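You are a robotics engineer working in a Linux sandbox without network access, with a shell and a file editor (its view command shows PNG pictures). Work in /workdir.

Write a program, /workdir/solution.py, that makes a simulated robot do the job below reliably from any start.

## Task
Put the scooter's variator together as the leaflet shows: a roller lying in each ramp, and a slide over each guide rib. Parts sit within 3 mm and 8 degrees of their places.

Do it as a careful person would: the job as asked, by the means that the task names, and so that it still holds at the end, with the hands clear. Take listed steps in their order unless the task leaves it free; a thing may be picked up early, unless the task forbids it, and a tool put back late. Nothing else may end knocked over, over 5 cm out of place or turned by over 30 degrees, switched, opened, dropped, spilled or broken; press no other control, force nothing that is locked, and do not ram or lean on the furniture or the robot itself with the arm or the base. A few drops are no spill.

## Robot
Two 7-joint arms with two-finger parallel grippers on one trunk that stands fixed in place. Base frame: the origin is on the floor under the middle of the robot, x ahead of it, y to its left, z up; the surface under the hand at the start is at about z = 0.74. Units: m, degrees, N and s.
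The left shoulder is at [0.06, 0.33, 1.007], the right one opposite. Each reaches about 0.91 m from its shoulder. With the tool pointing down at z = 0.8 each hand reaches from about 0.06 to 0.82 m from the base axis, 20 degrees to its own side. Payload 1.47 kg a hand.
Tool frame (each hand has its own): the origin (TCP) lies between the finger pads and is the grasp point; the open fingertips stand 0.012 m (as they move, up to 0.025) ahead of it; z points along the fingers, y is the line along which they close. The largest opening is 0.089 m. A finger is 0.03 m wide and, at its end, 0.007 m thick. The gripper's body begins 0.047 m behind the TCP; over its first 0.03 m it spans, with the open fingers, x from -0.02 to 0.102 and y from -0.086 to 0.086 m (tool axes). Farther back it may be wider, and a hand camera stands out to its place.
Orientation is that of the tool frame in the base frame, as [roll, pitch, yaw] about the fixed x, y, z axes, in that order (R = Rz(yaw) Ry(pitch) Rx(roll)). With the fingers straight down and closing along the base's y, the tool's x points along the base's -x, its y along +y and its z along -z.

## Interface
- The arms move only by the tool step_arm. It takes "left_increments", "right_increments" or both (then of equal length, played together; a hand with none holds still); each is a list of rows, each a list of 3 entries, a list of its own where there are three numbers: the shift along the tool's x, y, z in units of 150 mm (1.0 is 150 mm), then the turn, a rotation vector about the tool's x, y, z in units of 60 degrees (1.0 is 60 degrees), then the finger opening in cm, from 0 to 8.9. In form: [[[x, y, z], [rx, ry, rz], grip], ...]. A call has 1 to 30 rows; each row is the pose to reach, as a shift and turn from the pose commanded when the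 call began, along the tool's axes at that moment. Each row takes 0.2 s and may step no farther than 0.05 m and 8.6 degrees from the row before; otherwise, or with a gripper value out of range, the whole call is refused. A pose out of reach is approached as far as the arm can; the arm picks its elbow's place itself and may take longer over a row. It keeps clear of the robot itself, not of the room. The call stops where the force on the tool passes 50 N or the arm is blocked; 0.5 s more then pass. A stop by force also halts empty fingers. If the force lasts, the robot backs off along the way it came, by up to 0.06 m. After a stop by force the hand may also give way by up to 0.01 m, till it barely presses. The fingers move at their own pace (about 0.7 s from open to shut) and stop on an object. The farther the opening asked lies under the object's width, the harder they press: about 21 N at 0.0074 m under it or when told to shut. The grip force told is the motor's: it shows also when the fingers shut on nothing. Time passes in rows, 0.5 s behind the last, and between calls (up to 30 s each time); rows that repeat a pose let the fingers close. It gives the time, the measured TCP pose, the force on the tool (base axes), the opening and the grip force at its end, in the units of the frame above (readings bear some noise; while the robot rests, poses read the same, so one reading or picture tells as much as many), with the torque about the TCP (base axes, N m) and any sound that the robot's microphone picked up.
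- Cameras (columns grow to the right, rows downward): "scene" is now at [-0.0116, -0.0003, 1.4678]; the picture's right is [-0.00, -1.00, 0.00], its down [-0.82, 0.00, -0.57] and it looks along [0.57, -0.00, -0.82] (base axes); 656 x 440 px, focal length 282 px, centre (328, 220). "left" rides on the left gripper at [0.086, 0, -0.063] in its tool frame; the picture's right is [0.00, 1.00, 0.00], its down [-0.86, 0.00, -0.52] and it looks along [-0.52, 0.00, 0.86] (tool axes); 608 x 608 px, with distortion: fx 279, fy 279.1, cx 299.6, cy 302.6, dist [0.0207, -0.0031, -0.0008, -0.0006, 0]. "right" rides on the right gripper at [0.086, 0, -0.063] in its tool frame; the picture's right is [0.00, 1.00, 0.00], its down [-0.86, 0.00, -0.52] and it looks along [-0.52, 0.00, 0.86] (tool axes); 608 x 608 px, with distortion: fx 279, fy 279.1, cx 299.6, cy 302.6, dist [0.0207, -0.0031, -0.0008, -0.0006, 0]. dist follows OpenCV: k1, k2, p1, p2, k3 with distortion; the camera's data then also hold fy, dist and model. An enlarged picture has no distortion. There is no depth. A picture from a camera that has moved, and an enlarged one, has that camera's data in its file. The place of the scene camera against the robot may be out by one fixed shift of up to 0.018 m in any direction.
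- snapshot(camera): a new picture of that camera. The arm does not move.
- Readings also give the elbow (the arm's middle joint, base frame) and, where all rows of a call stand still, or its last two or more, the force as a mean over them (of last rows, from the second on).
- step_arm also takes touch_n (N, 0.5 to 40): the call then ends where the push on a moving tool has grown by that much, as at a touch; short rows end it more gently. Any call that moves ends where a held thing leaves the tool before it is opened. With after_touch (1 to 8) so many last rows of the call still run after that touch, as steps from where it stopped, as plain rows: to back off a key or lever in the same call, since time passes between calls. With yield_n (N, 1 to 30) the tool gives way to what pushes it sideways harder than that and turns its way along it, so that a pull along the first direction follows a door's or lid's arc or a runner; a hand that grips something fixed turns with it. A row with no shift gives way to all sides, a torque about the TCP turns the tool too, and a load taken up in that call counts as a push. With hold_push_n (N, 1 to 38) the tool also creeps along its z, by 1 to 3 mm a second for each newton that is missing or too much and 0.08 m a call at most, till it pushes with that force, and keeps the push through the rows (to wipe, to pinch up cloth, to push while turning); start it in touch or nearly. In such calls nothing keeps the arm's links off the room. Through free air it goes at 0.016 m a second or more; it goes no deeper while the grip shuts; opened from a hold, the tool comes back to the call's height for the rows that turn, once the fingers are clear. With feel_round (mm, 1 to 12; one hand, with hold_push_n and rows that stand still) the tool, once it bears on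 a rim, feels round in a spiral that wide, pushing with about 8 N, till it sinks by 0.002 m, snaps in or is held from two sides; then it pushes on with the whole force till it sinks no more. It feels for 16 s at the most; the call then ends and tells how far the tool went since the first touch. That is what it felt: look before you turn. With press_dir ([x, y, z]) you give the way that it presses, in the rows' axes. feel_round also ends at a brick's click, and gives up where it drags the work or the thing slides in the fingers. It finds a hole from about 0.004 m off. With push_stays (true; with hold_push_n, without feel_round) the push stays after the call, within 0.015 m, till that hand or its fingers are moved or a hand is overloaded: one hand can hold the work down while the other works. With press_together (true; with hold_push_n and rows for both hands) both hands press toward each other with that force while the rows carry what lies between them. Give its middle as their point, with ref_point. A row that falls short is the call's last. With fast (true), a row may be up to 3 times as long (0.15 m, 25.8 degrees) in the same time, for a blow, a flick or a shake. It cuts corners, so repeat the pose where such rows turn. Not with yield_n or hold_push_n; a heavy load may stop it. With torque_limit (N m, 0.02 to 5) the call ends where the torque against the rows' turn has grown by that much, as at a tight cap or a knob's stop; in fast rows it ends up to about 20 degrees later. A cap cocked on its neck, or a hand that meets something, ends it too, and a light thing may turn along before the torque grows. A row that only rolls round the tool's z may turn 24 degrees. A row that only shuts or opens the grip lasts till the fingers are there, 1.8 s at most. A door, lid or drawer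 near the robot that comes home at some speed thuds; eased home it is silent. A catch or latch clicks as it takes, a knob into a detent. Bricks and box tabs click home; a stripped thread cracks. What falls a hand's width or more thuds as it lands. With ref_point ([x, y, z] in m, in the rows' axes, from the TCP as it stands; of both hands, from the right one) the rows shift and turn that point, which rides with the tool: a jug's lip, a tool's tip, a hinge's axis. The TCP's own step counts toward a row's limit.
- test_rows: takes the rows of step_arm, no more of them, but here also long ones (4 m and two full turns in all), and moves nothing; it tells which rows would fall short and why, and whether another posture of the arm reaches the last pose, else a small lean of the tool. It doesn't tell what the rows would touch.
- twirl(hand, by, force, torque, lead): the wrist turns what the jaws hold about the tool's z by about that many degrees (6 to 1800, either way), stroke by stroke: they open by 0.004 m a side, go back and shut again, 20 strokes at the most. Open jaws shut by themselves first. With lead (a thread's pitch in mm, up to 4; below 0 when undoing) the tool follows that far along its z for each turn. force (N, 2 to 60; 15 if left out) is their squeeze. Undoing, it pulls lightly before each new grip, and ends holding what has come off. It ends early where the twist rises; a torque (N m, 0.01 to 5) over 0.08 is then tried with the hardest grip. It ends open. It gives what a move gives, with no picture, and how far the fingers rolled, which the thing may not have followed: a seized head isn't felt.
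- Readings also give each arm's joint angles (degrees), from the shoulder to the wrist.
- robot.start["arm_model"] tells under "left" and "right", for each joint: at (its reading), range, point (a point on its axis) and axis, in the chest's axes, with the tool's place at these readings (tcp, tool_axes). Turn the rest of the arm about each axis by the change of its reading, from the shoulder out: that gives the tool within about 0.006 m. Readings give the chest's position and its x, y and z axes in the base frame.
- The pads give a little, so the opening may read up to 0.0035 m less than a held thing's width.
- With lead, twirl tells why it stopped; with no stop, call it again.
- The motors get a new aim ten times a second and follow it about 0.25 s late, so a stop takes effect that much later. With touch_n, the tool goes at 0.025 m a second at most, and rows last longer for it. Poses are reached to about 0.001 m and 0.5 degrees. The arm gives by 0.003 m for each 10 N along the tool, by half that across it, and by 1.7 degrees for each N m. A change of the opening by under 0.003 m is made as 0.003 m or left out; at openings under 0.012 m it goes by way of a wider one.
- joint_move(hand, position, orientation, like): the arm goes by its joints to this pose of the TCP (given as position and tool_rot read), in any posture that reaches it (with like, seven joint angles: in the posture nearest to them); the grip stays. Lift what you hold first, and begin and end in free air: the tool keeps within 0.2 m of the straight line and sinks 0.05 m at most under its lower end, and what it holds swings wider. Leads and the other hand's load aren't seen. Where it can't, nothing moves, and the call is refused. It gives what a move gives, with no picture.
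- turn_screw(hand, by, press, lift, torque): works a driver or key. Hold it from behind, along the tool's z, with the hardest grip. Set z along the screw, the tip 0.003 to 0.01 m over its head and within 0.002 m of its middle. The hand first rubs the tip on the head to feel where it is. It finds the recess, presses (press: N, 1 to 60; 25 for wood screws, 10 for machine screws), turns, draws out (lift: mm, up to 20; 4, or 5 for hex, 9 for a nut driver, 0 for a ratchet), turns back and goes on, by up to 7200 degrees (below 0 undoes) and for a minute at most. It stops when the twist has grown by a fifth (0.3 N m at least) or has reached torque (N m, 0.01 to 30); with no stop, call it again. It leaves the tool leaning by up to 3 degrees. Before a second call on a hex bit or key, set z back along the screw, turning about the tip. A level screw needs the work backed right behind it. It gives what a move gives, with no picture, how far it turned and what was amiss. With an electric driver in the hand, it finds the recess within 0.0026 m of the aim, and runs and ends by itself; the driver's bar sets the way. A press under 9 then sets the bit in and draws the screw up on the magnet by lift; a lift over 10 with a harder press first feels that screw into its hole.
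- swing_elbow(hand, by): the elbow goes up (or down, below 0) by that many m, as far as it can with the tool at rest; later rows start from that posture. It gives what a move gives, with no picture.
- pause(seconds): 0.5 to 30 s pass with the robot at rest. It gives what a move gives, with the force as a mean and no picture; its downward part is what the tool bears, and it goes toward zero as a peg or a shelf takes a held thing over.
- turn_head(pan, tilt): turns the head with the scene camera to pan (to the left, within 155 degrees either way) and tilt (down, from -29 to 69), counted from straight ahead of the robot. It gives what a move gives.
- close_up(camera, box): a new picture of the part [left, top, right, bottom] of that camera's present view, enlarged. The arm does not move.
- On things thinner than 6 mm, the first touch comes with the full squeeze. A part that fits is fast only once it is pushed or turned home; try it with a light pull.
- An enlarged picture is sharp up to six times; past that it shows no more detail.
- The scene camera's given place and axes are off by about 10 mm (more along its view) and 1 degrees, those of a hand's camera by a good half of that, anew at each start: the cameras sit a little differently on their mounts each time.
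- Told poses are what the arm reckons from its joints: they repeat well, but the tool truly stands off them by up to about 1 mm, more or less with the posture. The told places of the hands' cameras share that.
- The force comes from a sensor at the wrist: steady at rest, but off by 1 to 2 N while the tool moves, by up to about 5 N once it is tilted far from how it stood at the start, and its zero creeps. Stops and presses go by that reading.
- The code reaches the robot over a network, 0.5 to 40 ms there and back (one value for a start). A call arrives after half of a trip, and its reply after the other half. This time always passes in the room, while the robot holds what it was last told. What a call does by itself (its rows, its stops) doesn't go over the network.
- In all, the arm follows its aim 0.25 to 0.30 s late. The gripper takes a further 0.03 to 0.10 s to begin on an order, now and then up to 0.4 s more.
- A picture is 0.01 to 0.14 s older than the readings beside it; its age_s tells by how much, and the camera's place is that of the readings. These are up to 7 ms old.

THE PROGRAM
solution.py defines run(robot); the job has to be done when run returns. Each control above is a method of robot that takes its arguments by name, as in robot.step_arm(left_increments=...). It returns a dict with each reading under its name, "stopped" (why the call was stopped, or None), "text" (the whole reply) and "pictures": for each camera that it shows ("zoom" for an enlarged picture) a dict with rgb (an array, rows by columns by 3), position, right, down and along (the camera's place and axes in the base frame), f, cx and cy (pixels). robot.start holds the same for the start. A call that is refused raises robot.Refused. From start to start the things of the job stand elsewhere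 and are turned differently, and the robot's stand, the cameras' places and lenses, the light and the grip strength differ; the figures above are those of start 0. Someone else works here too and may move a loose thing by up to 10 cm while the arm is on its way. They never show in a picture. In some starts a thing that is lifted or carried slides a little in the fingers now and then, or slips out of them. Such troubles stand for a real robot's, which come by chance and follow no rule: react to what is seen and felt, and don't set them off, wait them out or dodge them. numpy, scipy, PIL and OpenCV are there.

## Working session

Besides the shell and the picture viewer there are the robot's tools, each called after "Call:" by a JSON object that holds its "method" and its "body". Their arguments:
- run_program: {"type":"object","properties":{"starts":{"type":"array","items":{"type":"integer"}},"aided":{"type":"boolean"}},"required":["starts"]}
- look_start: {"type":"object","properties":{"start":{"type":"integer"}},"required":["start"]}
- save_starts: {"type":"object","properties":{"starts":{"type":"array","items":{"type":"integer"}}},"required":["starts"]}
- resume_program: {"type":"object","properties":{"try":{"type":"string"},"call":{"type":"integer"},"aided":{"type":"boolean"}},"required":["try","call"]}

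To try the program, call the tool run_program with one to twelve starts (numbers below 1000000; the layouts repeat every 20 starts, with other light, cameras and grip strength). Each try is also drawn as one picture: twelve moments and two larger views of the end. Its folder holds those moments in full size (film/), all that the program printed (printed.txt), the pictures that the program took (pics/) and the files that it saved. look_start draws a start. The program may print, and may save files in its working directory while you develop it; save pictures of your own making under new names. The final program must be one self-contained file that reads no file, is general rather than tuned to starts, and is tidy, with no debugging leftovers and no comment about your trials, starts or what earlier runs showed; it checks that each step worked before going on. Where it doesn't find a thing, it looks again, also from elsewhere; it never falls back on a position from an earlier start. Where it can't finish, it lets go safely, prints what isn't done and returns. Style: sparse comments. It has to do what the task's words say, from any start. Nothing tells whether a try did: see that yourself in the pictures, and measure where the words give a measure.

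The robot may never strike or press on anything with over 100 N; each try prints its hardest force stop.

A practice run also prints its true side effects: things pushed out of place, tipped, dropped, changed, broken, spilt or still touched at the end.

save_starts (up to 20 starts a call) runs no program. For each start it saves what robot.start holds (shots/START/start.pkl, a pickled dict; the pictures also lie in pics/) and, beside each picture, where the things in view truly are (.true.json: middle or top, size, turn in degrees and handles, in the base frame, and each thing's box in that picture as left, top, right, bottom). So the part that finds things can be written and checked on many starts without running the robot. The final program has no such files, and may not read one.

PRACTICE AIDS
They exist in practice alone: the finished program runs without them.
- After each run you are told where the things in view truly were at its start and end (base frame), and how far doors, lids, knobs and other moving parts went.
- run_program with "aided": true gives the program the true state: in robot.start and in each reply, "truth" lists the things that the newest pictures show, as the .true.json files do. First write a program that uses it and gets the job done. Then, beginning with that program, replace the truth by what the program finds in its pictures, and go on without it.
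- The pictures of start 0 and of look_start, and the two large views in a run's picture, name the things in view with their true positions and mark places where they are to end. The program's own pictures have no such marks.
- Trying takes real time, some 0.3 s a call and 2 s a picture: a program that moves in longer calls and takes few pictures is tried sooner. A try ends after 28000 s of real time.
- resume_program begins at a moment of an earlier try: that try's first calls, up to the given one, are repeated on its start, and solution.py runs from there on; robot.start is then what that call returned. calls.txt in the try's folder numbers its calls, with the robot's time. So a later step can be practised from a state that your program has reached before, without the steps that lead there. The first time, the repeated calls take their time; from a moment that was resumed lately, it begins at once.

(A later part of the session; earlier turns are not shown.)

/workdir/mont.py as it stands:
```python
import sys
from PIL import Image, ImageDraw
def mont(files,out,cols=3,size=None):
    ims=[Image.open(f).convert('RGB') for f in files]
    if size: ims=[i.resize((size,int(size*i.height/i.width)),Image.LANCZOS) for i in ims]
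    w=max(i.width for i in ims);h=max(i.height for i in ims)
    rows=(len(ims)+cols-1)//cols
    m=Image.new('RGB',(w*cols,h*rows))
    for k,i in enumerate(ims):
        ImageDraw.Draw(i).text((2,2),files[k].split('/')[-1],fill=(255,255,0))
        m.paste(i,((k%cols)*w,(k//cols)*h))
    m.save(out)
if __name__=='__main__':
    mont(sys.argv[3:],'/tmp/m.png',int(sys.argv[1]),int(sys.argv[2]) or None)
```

```bash
cd /workdir/dev; wc -l *.py; cat f_task.py
```

```text
    10 B.py
    17 L.py
    34 S.py
    97 a_base.py
   190 a_motion.py
   334 b_shapes.py
    45 base0.py
   247 c_vision.py
   258 d_arm.py
    11 ds.py
    25 e1.py
    29 e2.py
    34 e3.py
    21 e4.py
    47 e5.py
   406 e_plan.py
   434 f_task.py
    12 g1.py
    11 g2.py
    30 g3.py
    32 g4.py
    23 g5.py
    21 g6.py
    20 g7.py
    20 g8.py
    39 g9.py
    81 geo.py
    60 mc.py
     3 sub.py
    34 t1.py
    14 t2.py
     7 t3.py
    17 t4.py
    25 t5.py
    16 t6.py
    27 t7.py
    13 t8.py
    14 u1.py
    19 u2.py
    12 u3.py
     3 u4.py
    12 v1.py
    18 v2.py
     6 v3.py
    10 v4.py
    23 v5.py
    21 v6.py
    13 v7.py
    14 v8.py
    11 v9.py
    13 w1.py
    16 w2.py
    13 w3.py
   100 x_debug.py
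    17 x_exp.py
    17 x_exp0.py
    24 x_fault.py
    22 x_log.py
    22 x_res.py
     9 x_twist.py
    41 y1.py
    13 y10.py
    10 y2.py
    14 y3.py
    14 y4.py
     9 y5.py
    18 y6.py
    14 y7.py
    14 y8.py
    14 y9.py
    19 z1.py
    14 z2.py
  3367 total


class Fitter:
    def __init__(self, robot):
        self.robot = robot
        self.arms = [Arm(robot, "left", 1), Arm(robot, "right", -1)]
        self.scene = Camera(robot, "scene")
        self.active = self.bench = None
        self.chances = 0

    # Moving

    def travel(self, arm, goal):
        """Bring a hand to a pose; the other arm makes room first."""
        if self.active is not arm:
            self.park()
        self.active = arm
        self.bench.failed.append(goal)
        poses = []
        if not Pose(goal.R, (*goal.p[:2], arm.aim.p[2])).near(arm.aim, 4, 5):
            for lowest_jump in (0, 200, NEVER):
                poses, posture = decide(routes(self.bench, arm, goal, lowest_jump), "get there")
                if posture is None:
                    break
                arm.move(*poses[:2])
                if arm.jump(poses[2], posture):
                    poses = poses[3:]
                    break
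        arm.move(*poses, goal)
        self.bench.failed.pop()

    def park(self):
        if self.active:
            self.active.opening = 89
            self.travel(self.active, self.active.parking)
            self.active = None

    def go_look(self, point, arms=None, seen_from=()):
        options = [option for arm in arms or self.arms
                   for option in viewpoints(self.bench, arm, point, norm(point - arm.chain.shoulder) / 100
                                            + (arm is not self.active), seen_from)]
        arm, tool = decide(options, "look there")
        arm.opening = 89
        self.travel(arm, tool)
        return arm

    # Finding

    def find_housing(self):
        """The housing as the scene camera sees it, found by its red base."""
        grid = np.mgrid[150:1000:3, -700:700:3, 748:749].T[0]
        for pan, tilt in ((0, 54), (25, 50), (-25, 50)):
            self.robot.turn_head(pan=pan, tilt=tilt)
            wide = self.scene.snapshot()
            red = ndimage.binary_opening(wide.marks(is_red(*wide.colours()), grid), np.ones((3, 3)))
            labels, count = ndimage.label(ndimage.binary_closing(red, np.ones((19, 19))))
            areas = [grid[labels == label + 1] for label in range(count)]
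            middles = [(area.min(0) + area.max(0)) / 2 for area in areas if len(area) > 500]
            for middle in sorted(middles, key=lambda point: abs(point[1])):
                picture = self.scene.look(middle + 20 * EZ, 105)
                housing = max((locate(picture, HOUSING, middle + dz * EZ, HOUSING.turns, 70, (30, 30, 30, 5, 5, 5), tries=4)
                               for dz in (-25, -5, 15, 35)), key=lambda thing: thing.score)
                if housing.score > 0.55:
                    return wide, housing.pose
        raise Trouble("the housing is not to be seen")

    def set_bench(self, wide, seen, point, yaw):
        """Stand the housing level at a point, and correct the scene camera to agree with that."""
        self.bench = Bench(Pose(turn(EZ * yaw), point))
        self.scene.correction = wide.told.inverse() @ self.bench.centre @ seen.inverse() @ wide.told
        wide.eye = wide.told @ self.scene.correction
        self.bench.find_fixtures(wide)
        self.bench.map_clutter(wide, self.bench.known())
        self.scene.white = wide.white

    def measure_housing(self, arm):
        """The housing as a hand sees it. As it stands level and is grey, it also trues that camera's lean and colours."""
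        centre, eyes = self.bench.centre, []
        for _ in range(3):
            self.go_look(centre(40 * EZ), [arm], eyes)
            picture = arm.look(centre(40 * EZ), 100)
            housing = max((locate(picture, HOUSING, centre(dz * EZ), HOUSING.turns, 50, (20, 20, 20, 5, 5, 5), tries=4)
                           for dz in (-12, 0, 12)), key=lambda thing: thing.score)
            lean = swing(housing.pose.R[:, 2], EZ)
            if housing.score > 0.65 and norm(lean) < 2:
                pivot = arm.pose(15 * EZ)
                fix = Pose(turn(lean), pivot) @ Pose(None, -pivot)
                arm.set_mount(arm.pose.inverse() @ fix @ picture.eye)
                grey = np.median(picture.sample(picture.project(housing.pose(circle(49, 46, 2)[:, :3]))[None])[0], axis=0)
                arm.camera.white = grey * 170 / grey[1]
                return fix @ housing.pose
            eyes.append(picture.eye.p)
        raise Trouble(f"the {arm.name} hand's camera does not find the housing")

    def prepare(self):
        for arm in self.arms:
            if not arm.jump(arm.parking, arm.chain.solve(arm.parking)):
                arm.move(arm.parking)
        wide, seen = self.find_housing()
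        yaw = heading(seen.R[:, 0])
        self.set_bench(wide, seen, wide.at_height(wide.project(seen.p), 740), yaw)
        poses = []
        for arm in self.arms:
            for y in (170, 300, 60):
                self.travel(arm, Pose(hand_axes(30 * arm.side), (380, y * arm.side, self.bench.table + 190)))
                if arm.calibrate():
                    break
            else:
                raise Trouble(f"the {arm.name} hand's camera does not find its fingers")
            poses.append(self.measure_housing(arm))
        yaw += np.mean([wrap(heading(pose.R[:, 0]) - yaw, 120) for pose in poses])
        self.set_bench(wide, seen, np.mean([pose.p for pose in poses], axis=0), yaw)

    def survey(self):
        """Look over the whole bench with the scene camera."""
        bench = self.bench
        self.park()
        wide = self.scene.snapshot()
        bench.find_fixtures(wide)
        sharp = self.scene.mosaic(bench.centre.p + [(x, y, 0) for x in (-270, 340) for y in (-480, 480)])
        bench.loose = []
        for thing in bench.candidates(sharp):
            if sum(other.shape is thing.shape for other in bench.loose) <= len(bench.free_seats(thing.shape)):
                bench.loose.append(thing)
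        bench.map_clutter(wide, bench.known() + bench.loose)

    def scan(self, arm, point):
        """Enter the parts that a hand's camera shows on the bench round a point."""
        for thing in self.bench.candidates(arm.look(point, 150), [arm.fingers()])[::-1]:
            if thing.score > 0.65:
                self.bench.note(thing)

    def scan_housing(self, shape, seen_from):
        """Enter a part that has fallen into the housing."""
        bench = self.bench
        arm = self.go_look(bench.centre(45 * EZ), seen_from=seen_from)
        if picture := self.refit_housing(arm):
            seen_from.append(picture.eye.p)
            for k in bench.free_seats(shape):
                self.confirm(arm, picture, shape, k)
            for thing in in_housing(picture, shape, bench.known()):
                if thing.score > SURE:
                    bench.note(thing)

    def refit_housing(self, arm, others=()):
        """Measure the housing anew from where the hand is now, as the arm's own error differs from place to place."""
        bench = self.bench
        picture = arm.look(bench.centre(45 * EZ), 62)
        housing = locate(picture, HOUSING, bench.centre.p, [turn(EZ * a) @ bench.centre.R for a in (0, -1, 1)], 5,
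                         (3, 3, 3, 0.1, 0.1, 0.5), bench.known()[1:] + [arm.fingers(), *others])
        if housing.score < 0.5 or not housing.pose.near(bench.centre, 5, 2):
            return None
        bench.housing = housing
        return picture

    def confirm(self, arm, picture, shape, k):
        """Whether a picture shows a part home in its seat; the bench is told."""
        bench = self.bench
        enough = 0.5 if bench.seated.pop((shape, k), None) else SURE
        seat, others = bench.housing.pose @ shape.seats[k], bench.known() + [arm.fingers()]
        fits = [refine([(picture, shape)], Pose(turn(EZ * a) @ seat.R, seat.p), 1.2, (0.15, 0.15, 0.15, 1, 1, 3), others)
                for a in (0, -2.5, 2.5, -5, 5)]
        thing = Thing(shape, *max(fits, key=lambda fit: fit[1]))
        if thing.score * max(0.75, picture.colour_agreement(thing, others)) > enough and thing.sits_at(seat, 1.4):
            bench.note(thing)
        return (shape, k) in bench.seated

    def examine(self, shape, point, reach):
        """Measure a part near a point with a hand's camera, from a second side if need be; gives it if it is loose."""
        bench = self.bench
        for _ in range(2):
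            arm = self.go_look(point, seen_from=bench.looks_in_vain(shape, point))
            if norm((point - bench.centre.p)[:2]) < 95:
                self.refit_housing(arm)
            picture = arm.look(point, shape.radius + reach + 8)
            for k, seat in bench.free_seats(shape).items():
                if norm(seat.p - point) < 12 and self.confirm(arm, picture, shape, k):
                    return None
            others = [thing for thing in bench.obstacles() if thing not in bench.loose or norm(thing.pose.p - point) > 10]
            thing = locate(picture, shape, point, shape.turns, reach, (10, 10, 10, 15, 15, 15), others).levelled()
            if thing.score * picture.colour_agreement(thing, others) > SURE:
                bench.note(thing)
                return thing if thing in bench.loose else None
            bench.refuted.append((shape, point, picture.eye.p))
            self.scan(arm, point)
            if not bench.lacking(shape):
                break
        return None

    def check(self, shapes):
        """Look once more at the seated parts of some shapes. A seated slide vouches for the plate, whose notch it fills."""
        bench = self.bench
        if any(shape is SLIDE for shape, _ in bench.seated):
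            shapes = [SLIDE]
        arm = self.go_look(bench.centre(45 * EZ))
        picture = self.refit_housing(arm)
        for shape, k in list(bench.seated):
            if shape in shapes and not (picture and self.confirm(arm, picture, shape, k)):
                bench.seated.pop((shape, k), None)
                self.examine(shape, bench.housing.pose(shape.seats[k].p), 8)

    def search(self, shape):
        """Account for the parts of a shape: from the head, then in the housing and over the bench with the hands."""
        bench, eyes = self.bench, []
        self.survey()
        for guess in [thing for thing in bench.loose if thing.shape is shape and thing.score <= SURE]:
            if bench.lacking(shape) and guess in bench.loose:
                bench.loose.remove(guess)
                self.examine(shape, guess.pose.p, 0.6 * shape.radius)
        for _ in range(2):
            if bench.lacking(shape):
                self.scan_housing(shape, eyes)
        for x, y in ((70, 0), (0, 90), (0, -90), (-150, 0), (90, 230), (90, -230), (-120, 260), (-120, -260), (150, 330),
                     (0, -330)):
            if bench.lacking(shape):
                point = bench.centre.p + (x, y, 10)
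                with suppress(Trouble):
                    self.scan(self.go_look(point), point)

    def next_part(self, shape):
        bench = self.bench
        hand = (self.active or self.arms[0]).chain.shoulder

        def doubt(thing):
            troubles = sum(norm(tool.p - thing.pose.p) < 40 for tool in bench.failed)
            in_the_way = norm((thing.pose.p - bench.centre.p)[:2]) < 50
            return not in_the_way, 2 * troubles + 20 * max(0, 0.72 - thing.score) + norm(thing.pose.p - hand) / 400

        guess = min((thing for thing in bench.loose if thing.shape is shape), key=doubt, default=None)
        if guess is None:
            raise Trouble(f"a {shape.name} is not to be found")
        bench.loose.remove(guess)
        return self.examine(shape, guess.pose.p, 0.6 * shape.radius)

    # Handling

    def handle(self, part):
        """Bring a part a step nearer to its seat. A hand's pose counts as failed till it has served."""
        planner = Planner(self.bench, part.shape, part)
        self.bench.failed.append(part.pose)
        plan = decide(planner.nudges(self.arms, self.active) + planner.picks(self.arms, self.active)
                      + planner.drags(self.arms), f"take a {part.shape.name}")
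        self.bench.failed[-1] = plan.tool
        if isinstance(plan, Drag):
            self.drag(part, *plan)
        elif isinstance(plan, Nudge):
            self.nudge(part, *plan)
        else:
            self.pick(part, *plan)
            self.put(plan.arm)

    def close_in(self, part, arm, tool, opening):
        """Come close over a part and measure it once more; gives the pose of the hand that suits it now."""
        arm.opening = opening
        self.travel(arm, tool.shifted(35 * approach(tool)))
        picture = arm.look(part.pose.p, part.shape.radius + 10)
        others = self.bench.obstacles(part) + [arm.fingers()]
        again = locate(picture, part.shape, part.pose.p, [part.pose.R], 4, (0.5, 0.5, 0.3, 0.1, 0.1, 2), others)
        if again.score < 0.45 or not again.pose.near(part.pose, 4.5, 8):
            raise Trouble(f"a {part.shape.name} is no longer where it was")
        tool, part.pose = again.pose @ part.pose.inverse() @ tool, again.pose
        arm.move(tool.shifted(22 * approach(tool)))
        return tool

    def drag(self, part, arm, tool, stroke, shift):
        tool = self.close_in(part, arm, tool, 30)
        arm.set_opening(0)
        if 0.5 < arm.feel(tool.shifted(-3 * EZ), 3) < 5:
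            arm.rub(arm.aim.shifted(stroke), 4)
        arm.move(arm.aim.shifted(25 * EZ), stride=5)
        self.bench.loose.remove(part)
        self.examine(part.shape, part.pose.p + shift, 12)

    def nudge(self, part, arm, tool, side):
        """One finger presses a wedged roller's raised end in; a light pinch then lets it sink between the walls."""
        for opening, aside, depth, pinch in ((70, 29.5, 3, ()), (21, 1.7, 0, (11, 15.5))):
            pose = tool.shifted((fingertip(14) - fingertip(opening)) * tool.R[:, 2] - aside * side)
            arm.opening = opening
            self.travel(arm, pose.shifted(35 * EZ))
            arm.feel(pose.shifted(-depth * EZ), 5)
            for gap in pinch:
                arm.set_opening(gap)
            arm.move(pose.shifted(35 * EZ), stride=6)
        self.bench.loose.remove(part)
        self.examine(ROLLER, part.pose.p, 8)

    def pick(self, part, arm, tool, held, opening, grip):
        bench, shape = self.bench, part.shape
        tool = self.close_in(part, arm, tool, opening)
        if arm.feel(tool, 5) > 1.5:
            arm.move(tool.shifted(35 * approach(tool)), stride=10)
            raise Trouble(f"the fingers met something beside a {shape.name}")
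        arm.set_opening(grip.width - 8)
        if not -4 < arm.gap - grip.width < 1.5:
            arm.set_opening(opening)
            arm.move(tool.shifted(35 * approach(tool)), stride=10)
            raise Trouble(f"the fingers missed a {shape.name}")
        bench.failed.pop()
        bench.loose.remove(part)
        arm.held, arm.grip, self.chances = Thing(shape, held), grip, 4
        body = part.pose(shape.edges[:, :3])
        shifts = [0 * EZ] + [size * way for size in (4, 9, 15) for way in AROUND[::2]]
        shift = max(shifts, key=lambda by: min(2, *(bench.room(body + by + z * EZ).min() for z in (8, 16))))
        arm.move(tool.shifted(shift + 3 * EZ), tool.shifted(shift + 25 * EZ), stride=6)

    def inspect(self, arm):
        """Measure how the part lies in the fingers; gives it, unless it is not seen well."""
        shape = arm.held.shape
        if not arm.holds():
            raise Trouble(f"a {shape.name} slipped out of the fingers")
        picture = arm.look(arm.pose(arm.held.pose.p), shape.radius + 10)
        guess, axes, others = arm.pose @ arm.held.pose, arm.pose.R, [arm.fingers()]
        square, askew = (2, 1, 2, 0.1, 15, 0.1), (2, 1, 2, 5, 15, 5)
        roller_by_ends = shape is ROLLER and arm.grip.seats
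        if roller_by_ends:
            guess = along_fingers(picture, guess, axes[:, 1])
        thing = Thing(shape, *refine([(picture, shape)], guess, 2, askew if shape is PLATE else square, others, axes))
        if thing.score < 0.72 and not roller_by_ends:
            turns = [turn(axes[:, 1] * a) @ guess.R for a in (0, -10, 10, -20, 20, -35, 35)]
            turns += [guess.R @ turn(axis * a) for axis in (EX, EZ) for a in (-5, 5, -10, 10) if shape in (PLATE, SLIDE)]
            slipped = locate(picture, shape, guess.p, turns, 8, askew if shape in (PLATE, SLIDE) else square, others, axes=axes)
            if slipped.score > max(thing.score, 0.56):
                thing = slipped
        if thing.score < 0.5:
            return None
        arm.held = Thing(shape, arm.pose.inverse() @ thing.pose)
        return thing

    def put(self, arm):
        """Carry the part to its seat and let go; to the mat instead if the grip does not suit or has had its chances."""
        shape = arm.held.shape
        sure = self.inspect(arm)
        for _ in range(16):
            planner = Planner(self.bench, shape)
            ways = [way for way in planner.ways_down(arm.held.pose.R, arm.grip) if self.chances > 0 or not way.seat]
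            plan = decide(planner.puts(arm, arm.grip, arm.held.pose, ways, arm.aim, arm.joints), f"put a {shape.name} down")
            if not plan.hover.near(arm.aim, 3, 3):
                self.travel(arm, plan.hover)
            elif plan.seat and not sure:
                self.chances -= 1
                self.bench.failed.append(plan.hover)
            else:
                arm.move(plan.hover)
                self.bench.spots = self.bench.spots[norm((self.bench.spots - plan.tool(arm.held.pose.p))[:, :2]) > 40]
                if arm.feel(plan.tool, 10 if plan.seat else 4) < plan.leeway:
                    self.release(arm, plan)
                    if shape is SLIDE and self.chances <= 0:
                        self.check([PLATE])
                    return
                self.chances -= 1
                self.bench.failed += [plan.hover] * (self.chances < 3)
                arm.move(plan.hover, stride=6)
            sure = self.inspect(arm)
            if plan.seat and sure:
                sure = self.refit_housing(arm, [sure])
        raise Trouble(f"a {shape.name} does not go down")

    def release(self, arm, plan):
        shape, point = arm.held.shape, plan.seat.p if plan.seat else arm.aim(arm.held.pose.p)
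        arm.set_opening(arm.grip.width + SLACK)
        arm.held = None
        arm.move(arm.aim.shifted(16 * EZ), stride=5)
        arm.move(arm.aim.shifted(24 * EZ))
        for k, seat in self.bench.free_seats(shape).items():
            if norm(seat.p - point) < 1 and self.confirm(arm, arm.look(point, shape.radius + 10), shape, k):
                return
        self.examine(shape, point, 8 if plan.seat else 14)

    def recover(self):
        """After a trouble, finish with what is still held, or let the empty fingers go free."""
        arm = self.active
        if arm and arm.held:
            arm.set_opening(arm.opening)
            if arm.holds():
                self.chances -= 1
                return self.put(arm)
            arm.held = None
            arm.move(arm.aim.shifted(40 * EZ), stride=10)

    def fit(self, *shapes):
        """Put in all parts of some shapes, in their order, and look them over at the end."""
        free_seats = self.bench.free_seats
        troubles, troubled = 0, False
        for _ in range(40):
            try:
                self.recover()
                shape = next(filter(free_seats, shapes), None)
                if not shape:
                    self.check(shapes)
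                    if not any(map(free_seats, shapes)):
                        return
                    continue
                if troubled or self.bench.lacking(shape):
                    self.search(shape)
                troubled = False
                if free_seats(shape) and (part := self.next_part(shape)):
                    self.handle(part)
            except Trouble as trouble:
                troubles, troubled = troubles + 1, True
                if troubles > 14:
                    raise
                print(f"Trying again, as {trouble}.")
        raise Trouble("too many attempts have failed")

    def assemble(self):
        self.prepare()
        self.fit(SLEEVE, ROLLER)
        self.fit(PLATE, SLIDE)

    def withdraw(self):
        """Lower what is still held till it touches, let go, and take the hand away."""
        arm = self.active
        if arm and arm.held:
            arm.feel(Pose(arm.aim.R, (*arm.aim.p[:2], self.bench.table + 20)), 4)
            arm.set_opening(arm.grip.width + 6)
            arm.held = None
            arm.move(arm.aim.shifted(60 * EZ), stride=10)
        self.park()

    def missing(self):
        return ", ".join(f"{len(self.bench.free_seats(shape) if self.bench else shape.seats)} x {shape.name}"
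                         for shape in ORDER if not self.bench or self.bench.free_seats(shape))


def run(robot):
    fitter = Fitter(robot)
    try:
        fitter.assemble()
    except (Trouble, robot.Refused) as trouble:
        print(f"Not done, as {trouble}. Not in place: {fitter.missing()}.")
    try:
        fitter.withdraw()
    except (Trouble, robot.Refused) as trouble:
        print(f"The hand is not clear, as {trouble}.")
```

```bash
cd /workdir; python3 mont.py 3 500 runs/034_start86/pics/0{20,23,34,38,41,44}_zoom.png runs/034_start86/pics/050_zoom.png runs/034_start86/pics/0{14,17}_zoom.png; cat runs/034_start86/calls.txt | cut -c1-160 | head -60
```

```text
1 3.0 s joint_move
2 5.6 s joint_move
3 6.7 s turn_head
4 6.7 s snapshot
5 6.8 s close_up
6 16.1 s step_arm
7 18.3 s joint_move
8 19.9 s step_arm
9 21.8 s step_arm
10 23.0 s step_arm
11 23.0 s close_up
12 24.8 s step_arm
13 26.0 s step_arm
14 26.0 s close_up
15 31.1 s step_arm
16 31.1 s close_up
17 38.6 s step_arm
18 38.7 s close_up
19 43.2 s step_arm
20 45.8 s joint_move
21 47.4 s step_arm
22 49.1 s step_arm
23 51.2 s joint_move
24 52.8 s step_arm
25 54.7 s step_arm
26 55.9 s step_arm
27 55.9 s close_up
28 57.7 s step_arm
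29 58.9 s step_arm
30 58.9 s close_up
31 64.3 s step_arm
32 64.3 s close_up
33 70.7 s step_arm
34 70.7 s close_up
35 75.8 s step_arm
36 81.4 s joint_move
37 83.0 s step_arm
38 83.0 s close_up
39 87.5 s step_arm
40 93.5 s joint_move
41 95.1 s step_arm
```

View /tmp/m.png

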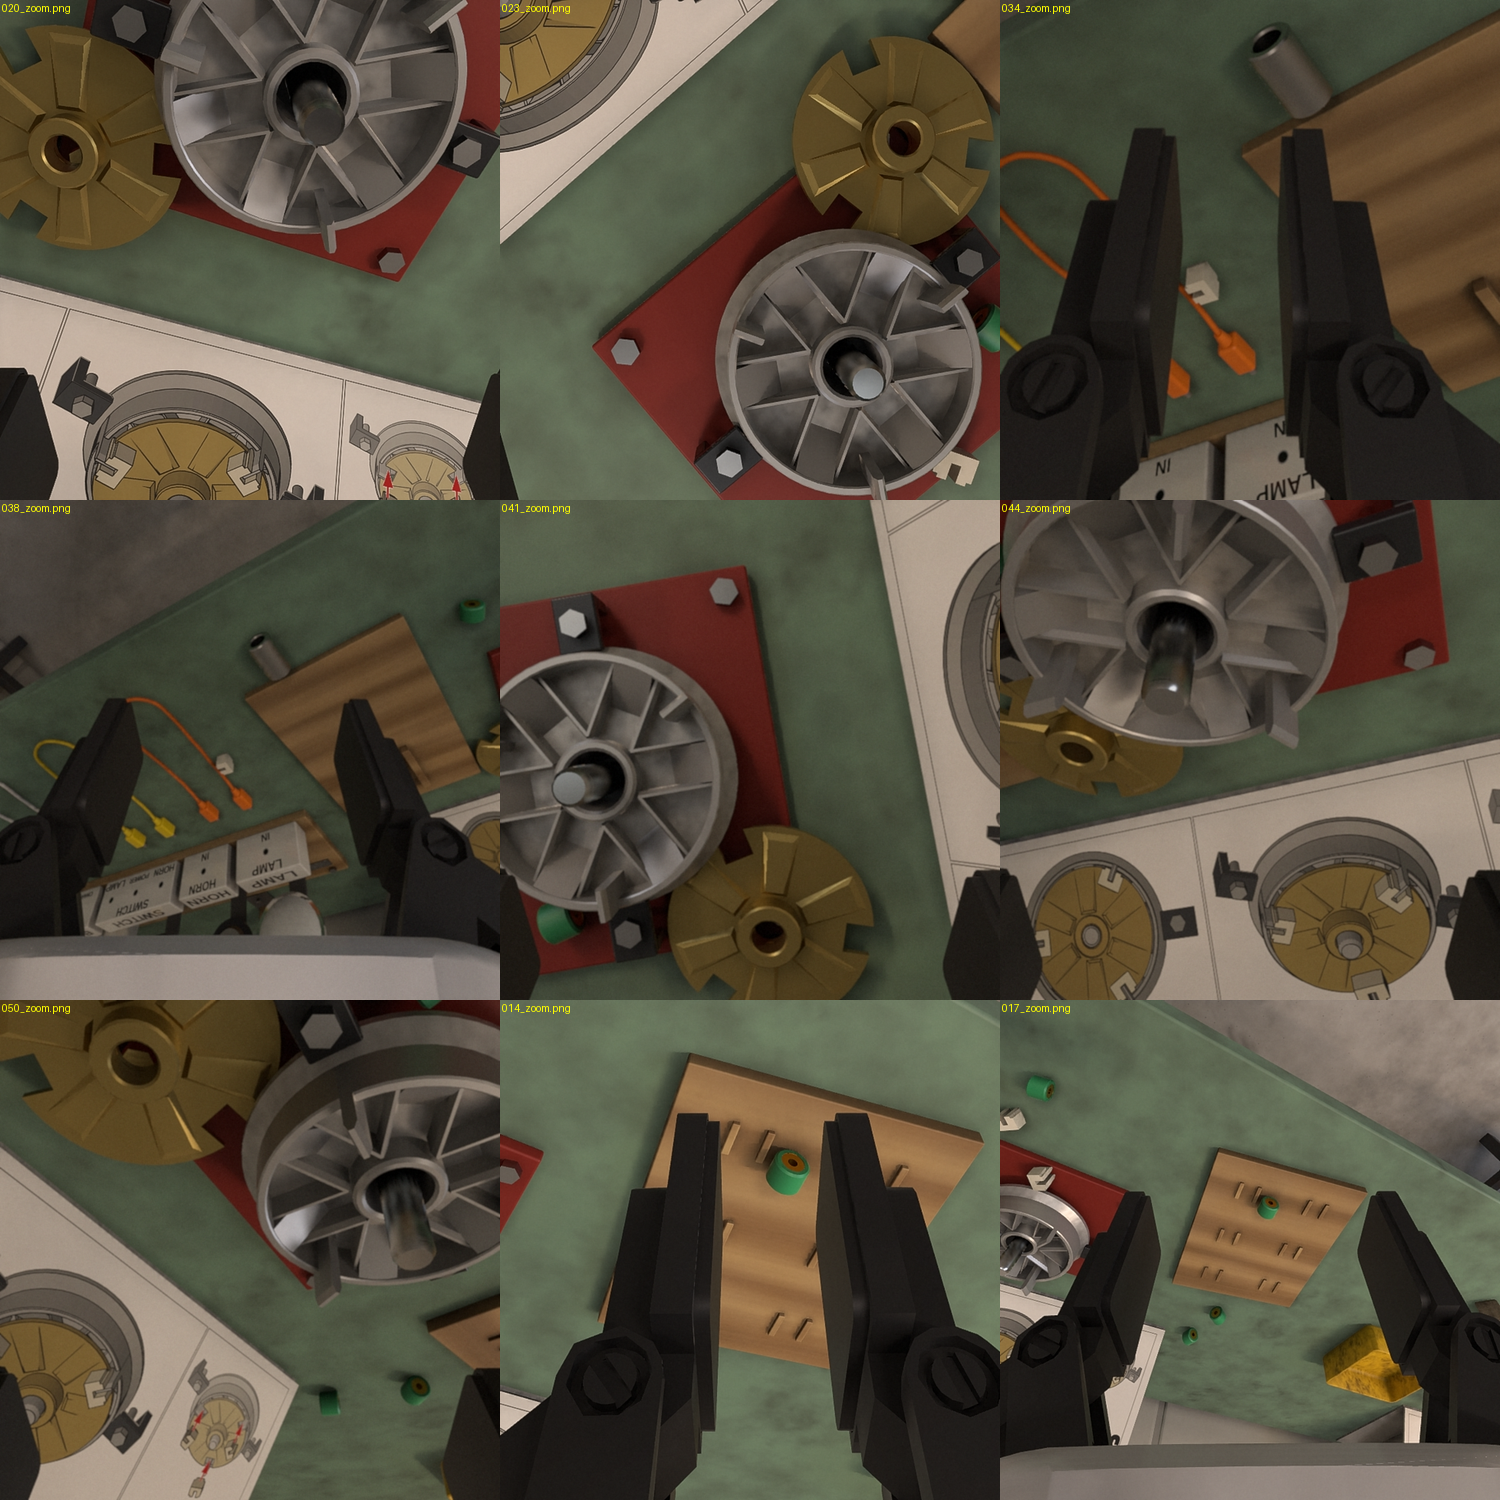

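```bash
cd /workdir/dev; cat d_arm.py; cat x_debug.py
```

```text
class Chain:
    """One arm's joints, for telling beforehand where it reaches and in which posture."""

    def __init__(self, model, chest):
        self.at = np.array(model["at"])
        self.range = np.array(model["range"])
        self.range[3] = 24, 176
        self.points = chest(1000 * np.array(model["point"]))
        self.axes = unit(np.array(model["axis"]) @ chest.R.T)
        self.tool = chest @ Pose(np.array(model["tool_axes"]).T, 1000 * np.array(model["tcp"]))
        self.shoulder = self.points[0]
        self.rest = vec(0, 15, 0, 110, 0, 55, 0)
        self.rest_heading = heading(self.forward(self.rest)[0].p - self.shoulder)

    def forward(self, q):
        move, points, axes = Pose(), [], []
        for point, axis, change in zip(self.points, self.axes, q - self.at):
            points.append(move(point))
            axes.append(move.R @ axis)
            R = turn(axis * change)
            move = move @ Pose(R, point - R @ point)
        return move @ self.tool, np.array(points), np.array(axes)

    def solve(self, pose):
        """The joint angles for a pose with the elbow up."""
        q = self.rest.copy()
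        q[0] = wrap(heading(pose.p - self.shoulder) - self.rest_heading) * np.sign(self.axes[0, 2])
        used = [0, 1, 3, 4, 5]
        for _ in range(25):
            tool, points, axes = self.forward(q)
            along = tool.R[:, 2]
            error = np.r_[(pose.p - tool.p) / 300, pose.R[:, 2] - along]
            if norm(error) < 2e-3:
                q[6] = turn_of(pose.R @ tool.R.T) @ axes[6]
                return q
            jacobian = np.c_[np.cross(axes, tool.p - points) / 300, np.cross(axes, along)][used]
            step = np.degrees(np.linalg.solve(jacobian @ jacobian.T + 1e-3 * np.eye(5), jacobian @ error))
            q[used] += step * min(1, 25 / abs(step).max())
        return None

    def follow(self, q, poses):
        """The joint angles that the arm drifts through when it is led along poses."""
        postures = []
        for pose in poses:
            for _ in range(2):
                tool, points, axes = self.forward(q)
                error = np.r_[(pose.p - tool.p) / 300, np.radians(turn_of(pose.R @ tool.R.T))]
                jacobian = np.c_[np.cross(axes, tool.p - points) / 300, axes]
                q = q + np.degrees(jacobian @ np.linalg.solve(jacobian.T @ jacobian + 1e-4 * np.eye(6), error))
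            postures.append(q)
        return np.array(postures)

    def spare(self, q):
        """How far joint angles stay from their limits and from the wrist's dead point."""
        dead = np.hypot(q[..., 5], 0.5 * (abs(q[..., 4]) - 90)) - 8
        return min((q - self.range[:, 0]).min(), (self.range[:, 1] - q).min(), dead.min())

    def posture(self, pose):
        q = self.solve(pose)
        return q if q is not None and self.spare(q) > 8 else None

    def balls(self, q):
        _, points, axes = self.forward(q)
        forearm = np.linspace(points[4], points[3], 6)
        return np.c_[np.r_[forearm + 35 * axes[5], forearm - 35 * axes[5]], np.full(12, 62)]


@lru_cache
def hand_balls(opening):
    """The hand as points with radii, in the tool's axes."""
    half, tip = opening / 2, fingertip(opening)
    rim = [(-15, 0, -41), (-15, 0, -2.2), (-12.8, 0, 0), (12.8, 0, 0), (15, 0, -2.2), (15, 0, -41)]
    rim = np.r_[rim, outline(rim, 3)[:, :3], outline([(0, 0, -2), (0, 0, -41)], 4)[:, :3]]
    bracket = [(-8.2, 0, -41), (-8.2, 0, -8.5), (8.2, 0, -8.5), (8.2, 0, -41)]
    bracket = np.r_[bracket, outline(bracket, 3)[:, :3]]
    finger = np.r_[rim - EZ, rim + 3.5 * EY, rim + 7 * EY, bracket + 11 * EY, bracket + 14 * EY] + [0, half, tip]
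    side = np.r_[np.c_[finger, np.zeros(len(finger))],
                 [(0, half + 14, tip - 50, 17), (0, half + 28, tip - 61, 18), (0, min(half + 41, 74), -50, 18),
                  (0, 30, -72, 30), (0, 22, -105, 41), (0, 15, -140, 48)]]
    return np.r_[side, side * [1, -1, 1, 1], [(0, 0, -70, 27), (0, 0, -175, 52), (0, 0, -215, 58), (0, 0, -250, 64),
                                              (97, 0, -82, 30), (60, 0, -100, 26)]]


class Camera:
    def __init__(self, robot, name):
        self.robot, self.name = robot, name
        self.correction, self.white = Pose(), vec(190, 175, 155)
        self.full = self.picture(robot.start, name)

    def picture(self, reply, key):
        return Picture(reply["pictures"][key], self.correction, self.white)

    def snapshot(self):
        self.full = self.picture(self.robot.snapshot(camera=self.name), self.name)
        return self.full

    def enlarge(self, pixels):
        size = self.full.size
        low, high = np.clip([pixels.min(0), pixels.max(0)], 0, size)
        span = size * np.clip(((high - low) / size).max(), 1 / 6, 0.9)
        corner = np.clip((low + high - span) / 2, 0, size - span)
        box = [round(v) for v in np.r_[corner, corner + span]]
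        return self.picture(self.robot.close_up(camera=self.name, box=box), "zoom")

    def look(self, point, radius):
        return self.enlarge(self.full.project(point + radius * np.r_[np.eye(3), -np.eye(3)] @ self.full.eye.R.T))

    def mosaic(self, points):
        """One sharp picture of a wide area, joined from enlarged ones."""
        pixels = np.clip(self.full.project(points), 0, self.full.size)
        low, span = pixels.min(0), np.ptp(pixels, axis=0)
        cell = span / (3, 2)
        tiles = [self.enlarge(low + [at * cell - 2, (at + 1) * cell + 2]) for at in np.array(list(np.ndindex(3, 2)))]
        zoom = tiles[0].f / self.full.f
        size, centre = (span * zoom).astype(int), (self.full.centre - low) * zoom
        rgb = np.zeros((size[1], size[0], 3), np.float32)
        for tile in tiles:
            ratio = tiles[0].f / tile.f
            cv2.warpAffine(tile.rgb, np.c_[ratio * np.eye(2), centre - ratio * tile.centre], tuple(size), rgb,
                           borderMode=cv2.BORDER_TRANSPARENT)
        whole = tiles[0]
        whole.rgb, whole.size, whole.centre = rgb, size, centre
        return whole


class Arm:
    """pose is where the tool was last seen to be, aim where it was last sent."""

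    def __init__(self, robot, name, side):
        self.robot, self.name, self.side = robot, name, side
        start = robot.start
        chest = Pose(np.array(start["chest axes"]).T, 1000 * np.array(start["chest position"]))
        self.chain = Chain(start["arm_model"][name], chest)
        self.parking = Pose(hand_axes(90 * side), self.chain.shoulder + vec(230, 230 * side, 55))
        self.read(start)
        self.aim, self.sightings, self.opening = self.pose, 0, 89
        self.camera = Camera(robot, name)
        self.told_mount = self.pose.inverse() @ self.camera.full.told
        self.set_mount(MOUNT)
        self.held = self.grip = None

    def set_mount(self, mount):
        self.mount = mount
        self.camera.correction = self.told_mount.inverse() @ mount

    def read(self, reply):
        R = Rotation.from_euler("xyz", reply[self.name + "_tool_rot"], degrees=True).as_matrix()
        self.pose = Pose(R, 1000 * np.array(reply[self.name + "_position"]))
        self.joints = np.array(reply[self.name + "_joint angles"])
        self.gap = 1000 * reply[self.name + "_finger_gap"]
        return reply["stopped"]

    def look(self, point, radius):
        self.camera.full.eye = self.pose @ self.mount
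        picture = self.camera.look(point, radius)
        self.pose = picture.told @ self.told_mount.inverse()
        self.sightings += 1
        self.aim = self.aim.toward(self.pose, max(0.12, 1 / (1 + self.sightings)))
        return picture

    def holds(self):
        return self.gap > self.grip.width - 4.5

    def fingers(self):
        return Thing(Fingers(max(self.gap, self.grip.width if self.held else 0)), self.pose)

    def play(self, poses, **options):
        """Run through poses and come to rest; gives the reason of a stop."""
        poses = poses + poses[-1:]
        while poses:
            rows = []
            for pose in poses[:30]:
                step = self.aim.inverse() @ pose
                rotvec = turn_of(step.R)
                if norm(rotvec) > 170:
                    break
                rows.append([(step.p / 150).tolist(), (rotvec / 60).tolist(), float(self.opening) / 10])
            stopped = self.read(self.robot.step_arm(**{self.name + "_increments": rows}, **options))
            self.aim, poses = poses[len(rows) - 1], poses[len(rows):]
            if stopped or not (poses or self.pose.near(self.aim, 2, 1.5)):
                self.aim, self.sightings = self.pose, 0
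            if stopped:
                return stopped
        return None

    def line(self, start, end, stride):
        """Poses along a straight line; the roll goes the way round that the wrist's range allows."""
        lean = swing(start.R[:, 2], end.R[:, 2])
        roll = turn_of((turn(lean) @ start.R).T @ end.R)[2]
        first, last = self.chain.solve(start), self.chain.solve(end)
        if first is not None and last is not None:
            if start is self.aim:
                first = self.joints + wrap(first - self.joints)
            wrist = (last[6] - first[6]) * np.sign(self.chain.axes[6] @ self.chain.tool.R[:, 2])
            roll = wrist + wrap(roll - wrist)
        count = int(max(1, np.ceil(norm(end.p - start.p) / stride), np.ceil(np.hypot(norm(lean), roll) / 8.2)))
        return [Pose(turn(lean * t) @ start.R @ turn(EZ * roll * t), start.p + t * (end.p - start.p))
                for t in np.arange(1, count + 1) / count]

    def path(self, route, stride):
        return [pose for start, end in zip([self.aim] + route, route) for pose in self.line(start, end, stride) + [end]]

    def move(self, *route, stride=30):
        for rest, tolerance in ((route, 2), (route[-1:], 4)):
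            if stopped := self.play(self.path(list(rest), stride)):
                raise Trouble(f"the {self.name} arm was stopped: {stopped}")
            if self.pose.near(route[-1], tolerance, 0.75 * tolerance):
                return
        raise Trouble(f"the {self.name} hand fell short")

    def feel(self, pose, force):
        """Go slowly till the pose is reached or something is touched; gives the distance that is left."""
        self.play(self.path([pose], 3), touch_n=force)
        return norm(self.aim.p - pose.p)

    def rub(self, pose, force):
        self.play(self.path([pose], 2.5), hold_push_n=force)
        self.aim, self.sightings = self.pose, 0

    def set_opening(self, opening):
        self.opening = opening
        self.play([self.aim] * 3)

    def jump(self, pose, posture):
        """Go by the joints; tells whether the robot was willing."""
        angles = Rotation.from_matrix(pose.R).as_euler("xyz", degrees=True)
        try:
            stopped = self.read(self.robot.joint_move(hand=self.name, position=(pose.p / 1000).tolist(),
                                                      orientation=angles.tolist(), like=posture.tolist()))
        except self.robot.Refused:
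            return False
        self.aim, self.sightings = self.pose, 0
        if stopped:
            raise Trouble(f"the {self.name} arm was stopped: {stopped}")
        return True

    def calibrate(self):
        """Find where the hand's camera truly sits from the look of the fingers."""
        views = []
        for opening, radius in ((18, 40), (70, 78)):
            self.set_opening(opening)
            self.play([self.aim] * 2)
            picture = self.look(self.pose(10 * EZ), radius)
            picture.eye = MOUNT
            views.append((picture, Fingers(self.gap)))
        guesses = [match(*views[0], depth * EZ, [np.eye(3)], 16)[0] for depth in range(-21, 22, 3)]
        guesses = [match(*views[0], guess.pose.p, [np.eye(3)], 3)[0] for guess in guesses]
        fits = []
        for guess in sorted(guesses, key=lambda thing: -thing.score)[:4]:
            pose, _ = refine(views[:1], guess.pose, 1.5, (9, 9, 9, 0.05, 0.05, 0.05))
            fits.append(refine(views, pose, 1, (5, 5, 5, 1, 1, 1)))
        pose, score = max(fits, key=lambda fit: fit[1])
        if score > 0.55:
            self.set_mount(pose.inverse() @ MOUNT)
        self.opening = 89
        return score > 0.55


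# ---- development hooks ----
import pickle, time, traceback, os
np.set_printoptions(suppress=True, precision=1, linewidth=200)
_T0 = time.process_time(); _F = None; _N = [0, 0]; _LOG = None
def log(*a):
    global _LOG
    _LOG = _LOG or open('log.txt', 'w', buffering=1)
    print(f'[{_N[0]} c{time.process_time()-_T0:.0f}]', *a, file=_LOG)
def ps(P):
    u = P.R[2]; return f'{P.p} yaw{heading(P.R[:,1])-90:.0f} tilt{np.degrees(np.arctan2(u[0],-u[2])):.0f} roll{np.degrees(np.arcsin(u[1])):.0f}'
def nm(s): return type(s).__name__
def ts(t): return 'None' if t is None else f'{nm(t.shape)} {t.pose.p} up{t.pose.R[2].round(2).tolist()} yaw{heading(t.pose.R[:,0]):.0f} s{t.score:.2f}'
class _Spy:
    def __init__(s, r): s.r = r; s.start = r.start; s.Refused = r.Refused
    def __getattr__(s, k):
        def f(**a):
            try: o = getattr(s.r, k)(**a)
            except s.Refused as e: log('  REFUSED', k, e); raise
            _N[0] += 1; s.last = o
            if o.get('stopped'): log('  STOP', o['stopped'][:150])
            for key in o:
                if 'sound' in key or 'heard' in key: log('  SOUND', o[key])
            return o
        return f
_locate, _refine = locate, refine
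def _show(who, picture, t, others, point, R):
    im = np.clip(picture.rgb[..., ::-1], 0, 255).astype('u1').copy()
    for u, v in np.clip(picture.project(t.edges_from(picture.eye.p, others)[:, :3]), -99, 999): cv2.circle(im, (int(u*16), int(v*16)), 22, (255, 0, 255), -1, cv2.LINE_AA, 4)
    cv2.imwrite(f'f{_N[0]:03d}_{who[:4]}.jpg', im)
    col = f'c{picture.colour_agreement(t, others):.1f}' if t.shape in ORDER else ''
    log('   ', who[:7], ts(t) if who == 'examine' else f's{t.score:.2f}', col, 'd', t.pose.p - point, turn_of(t.pose.R @ R.T) if who != 'examine' else '')
def locate(picture, shape, point, turns, reach, spread, others=(), *a, **k):
    t = _locate(picture, shape, point, turns, reach, spread, others, *a, **k)
    who = traceback.extract_stack()[-2].name
    if who in ('refit_housing', 'examine', 'close_in', 'inspect'): _show(who, picture, t, others, point, turns[0])
    return t
def refine(views, pose, reach, spread, others=(), axes=np.eye(3)):
    o = _refine(views, pose, reach, spread, others, axes)
    st = [f.name for f in traceback.extract_stack()[-3:-1] if f.name[0] != '<']
    if st[-1] == 'inspect' or st[-1] == 'confirm' and abs(wrap(heading(pose.R[:, 0]) - heading(_F.bench.housing.pose.R[:, 0]), 30)) < 1:
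        _show(st[-1], views[0][0], Thing(views[0][1], *o), others, pose.p, pose.R)
    return o
def _wrap(cls, name, fmt):
    g = getattr(cls, name)
    def f(s, *a, **k):
        o = g(s, *a, **k); m = fmt(s, o, *a)
        if m: log(name, m)
        return o
    setattr(cls, name, f)
_decide = decide
def decide(options, what):
    t = time.process_time(); search = best_of(options); c = 0
    try:
        while c < NEVER: c += next(search)
    except StopIteration as end:
        o = end.value
        d = (f'{o.arm.name} {ps(o.tool)} w{o.grip.width} open{o.opening} clr{_F.bench.clearance(hand_balls(o.opening), o.tool):.1f}' if isinstance(o, Pick) else
             f'{ps(o.tool)} seat{o.seat is not None} clr{_F.bench.clearance(hand_balls(_F.active.grip.width+SLACK), o.tool):.1f}' if isinstance(o, Put) else
             f'NUDGE {o.arm.name} {ps(o.tool)} {o.side}' if isinstance(o, Nudge) else
             f'DRAG {o.arm.name} {ps(o.tool)} {o.stroke} {o.shift}' if isinstance(o, Drag) else
             f'{o[0].name} {ps(o[1])}' if what == 'look there' else f'{len(o[0])} z{o[0][0].p[2]:.0f} {o[1] if o[1] is None else o[1].round()}')
        if what != 'get there' or c > 5: log('  plan', what, f'cost{c:.1f} {time.process_time()-t:.1f}s', d)
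        return o
    log('  NO PLAN', what, f'{time.process_time()-t:.1f}s')
    raise Trouble(f"found no way to {what}")
def _rel(s, o, t):
    P = s.housing.pose.inverse() @ t.pose
    if norm(P.p[:2]) < 60: return f'{nm(t.shape)} r{norm(P.p[:2]):.2f} a{heading(P.p):.1f} z{P.p[2]:.2f} zaxis{heading(P.R[:,2]):.1f}/{angle_between(P.R[:,2],EZ):.1f} yaw{heading(P.R[:,0]):.1f} ' + ('LOOSE' if t in s.loose else 'SEATED')
_wrap(Bench, 'note', _rel)
_wrap(Arm, 'feel', lambda s, o, P, f: f'left{o:.1f} err{s.pose.p-P.p} F{s.robot.last[s.name+"_wrist_force"]} q{s.joints.round()}')
_wrap(Arm, 'set_opening', lambda s, o, a: f'{a} gap{s.gap:.1f} F{s.robot.last[s.name+"_wrist_force"]} sq{s.robot.last[s.name+"_finger_force"]}')
_wrap(Arm, 'calibrate', lambda s, o: f'{o} {s.camera.correction.p} {turn_of(s.camera.correction.R)}')
_wrap(Fitter, 'measure_housing', lambda s, o, a: f'{o.p} {heading(o.R[:,0]):.1f} white{a.camera.white} {s.scene.white}')
_wrap(Fitter, 'survey', lambda s, o: '\n   '.join([''] + [ts(t) for t in s.bench.fixtures + s.bench.loose]))
_wrap(Fitter, 'scan', lambda s, o, *a: '; '.join(f'{nm(t.shape)} {t.pose.p.round()} {t.score:.2f}' for t in s.bench.loose))
_wrap(Fitter, 'inspect', lambda s, o, a: f'held {a.held.pose.p}')
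_wrap(Fitter, 'scan_housing', lambda s, o, *a: f'seated {len(s.bench.seated)}')
def _dump(s, o):
    b = s.bench; f = lambda t: (nm(t.shape) + (str(BOARDS.index(t.shape)) if t.shape in BOARDS else ''), t.pose.R, t.pose.p, t.score)
    if not os.path.exists('bench.pkl'): pickle.dump(dict(h=f(b.housing), fx=[f(t) for t in b.fixtures], loose=[f(t) for t in b.loose], clutter=b.clutter.astype('f2'), spots=b.spots), open('bench.pkl', 'wb'))
_wrap(Fitter, 'survey', _dump)
_init = Fitter.__init__
def _init2(s, r):
    global _F
    _F = s; _init(s, r)
Fitter.__init__ = _init2
_tinit = Trouble.__init__
Trouble.__init__ = lambda s, m: (_tinit(s, m), log('TROUBLE', m, *((_F.active.joints, ps(_F.active.pose), '') if _F.active and ('stopped' in m or 'get there' in m or 'short' in m) else ())))[0]
_run = run
_print = print
_TR = []
def print(*a, **k):
    if a and str(a[0]).startswith('Trying again'): _TR.append('slip' if 'left the tool' in a[0] else a[0][17:60])
    else: _print(*a, **k)
def run(robot):
    try: _run(_Spy(robot))
    except Exception: log(traceback.format_exc()); print(traceback.format_exc().splitlines()[-1])
    print('calls', _N[0], 'cpu', round(time.process_time()-_T0), 'seated', _F.bench and len(_F.bench.seated), {t: _TR.count(t) for t in _TR})
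```

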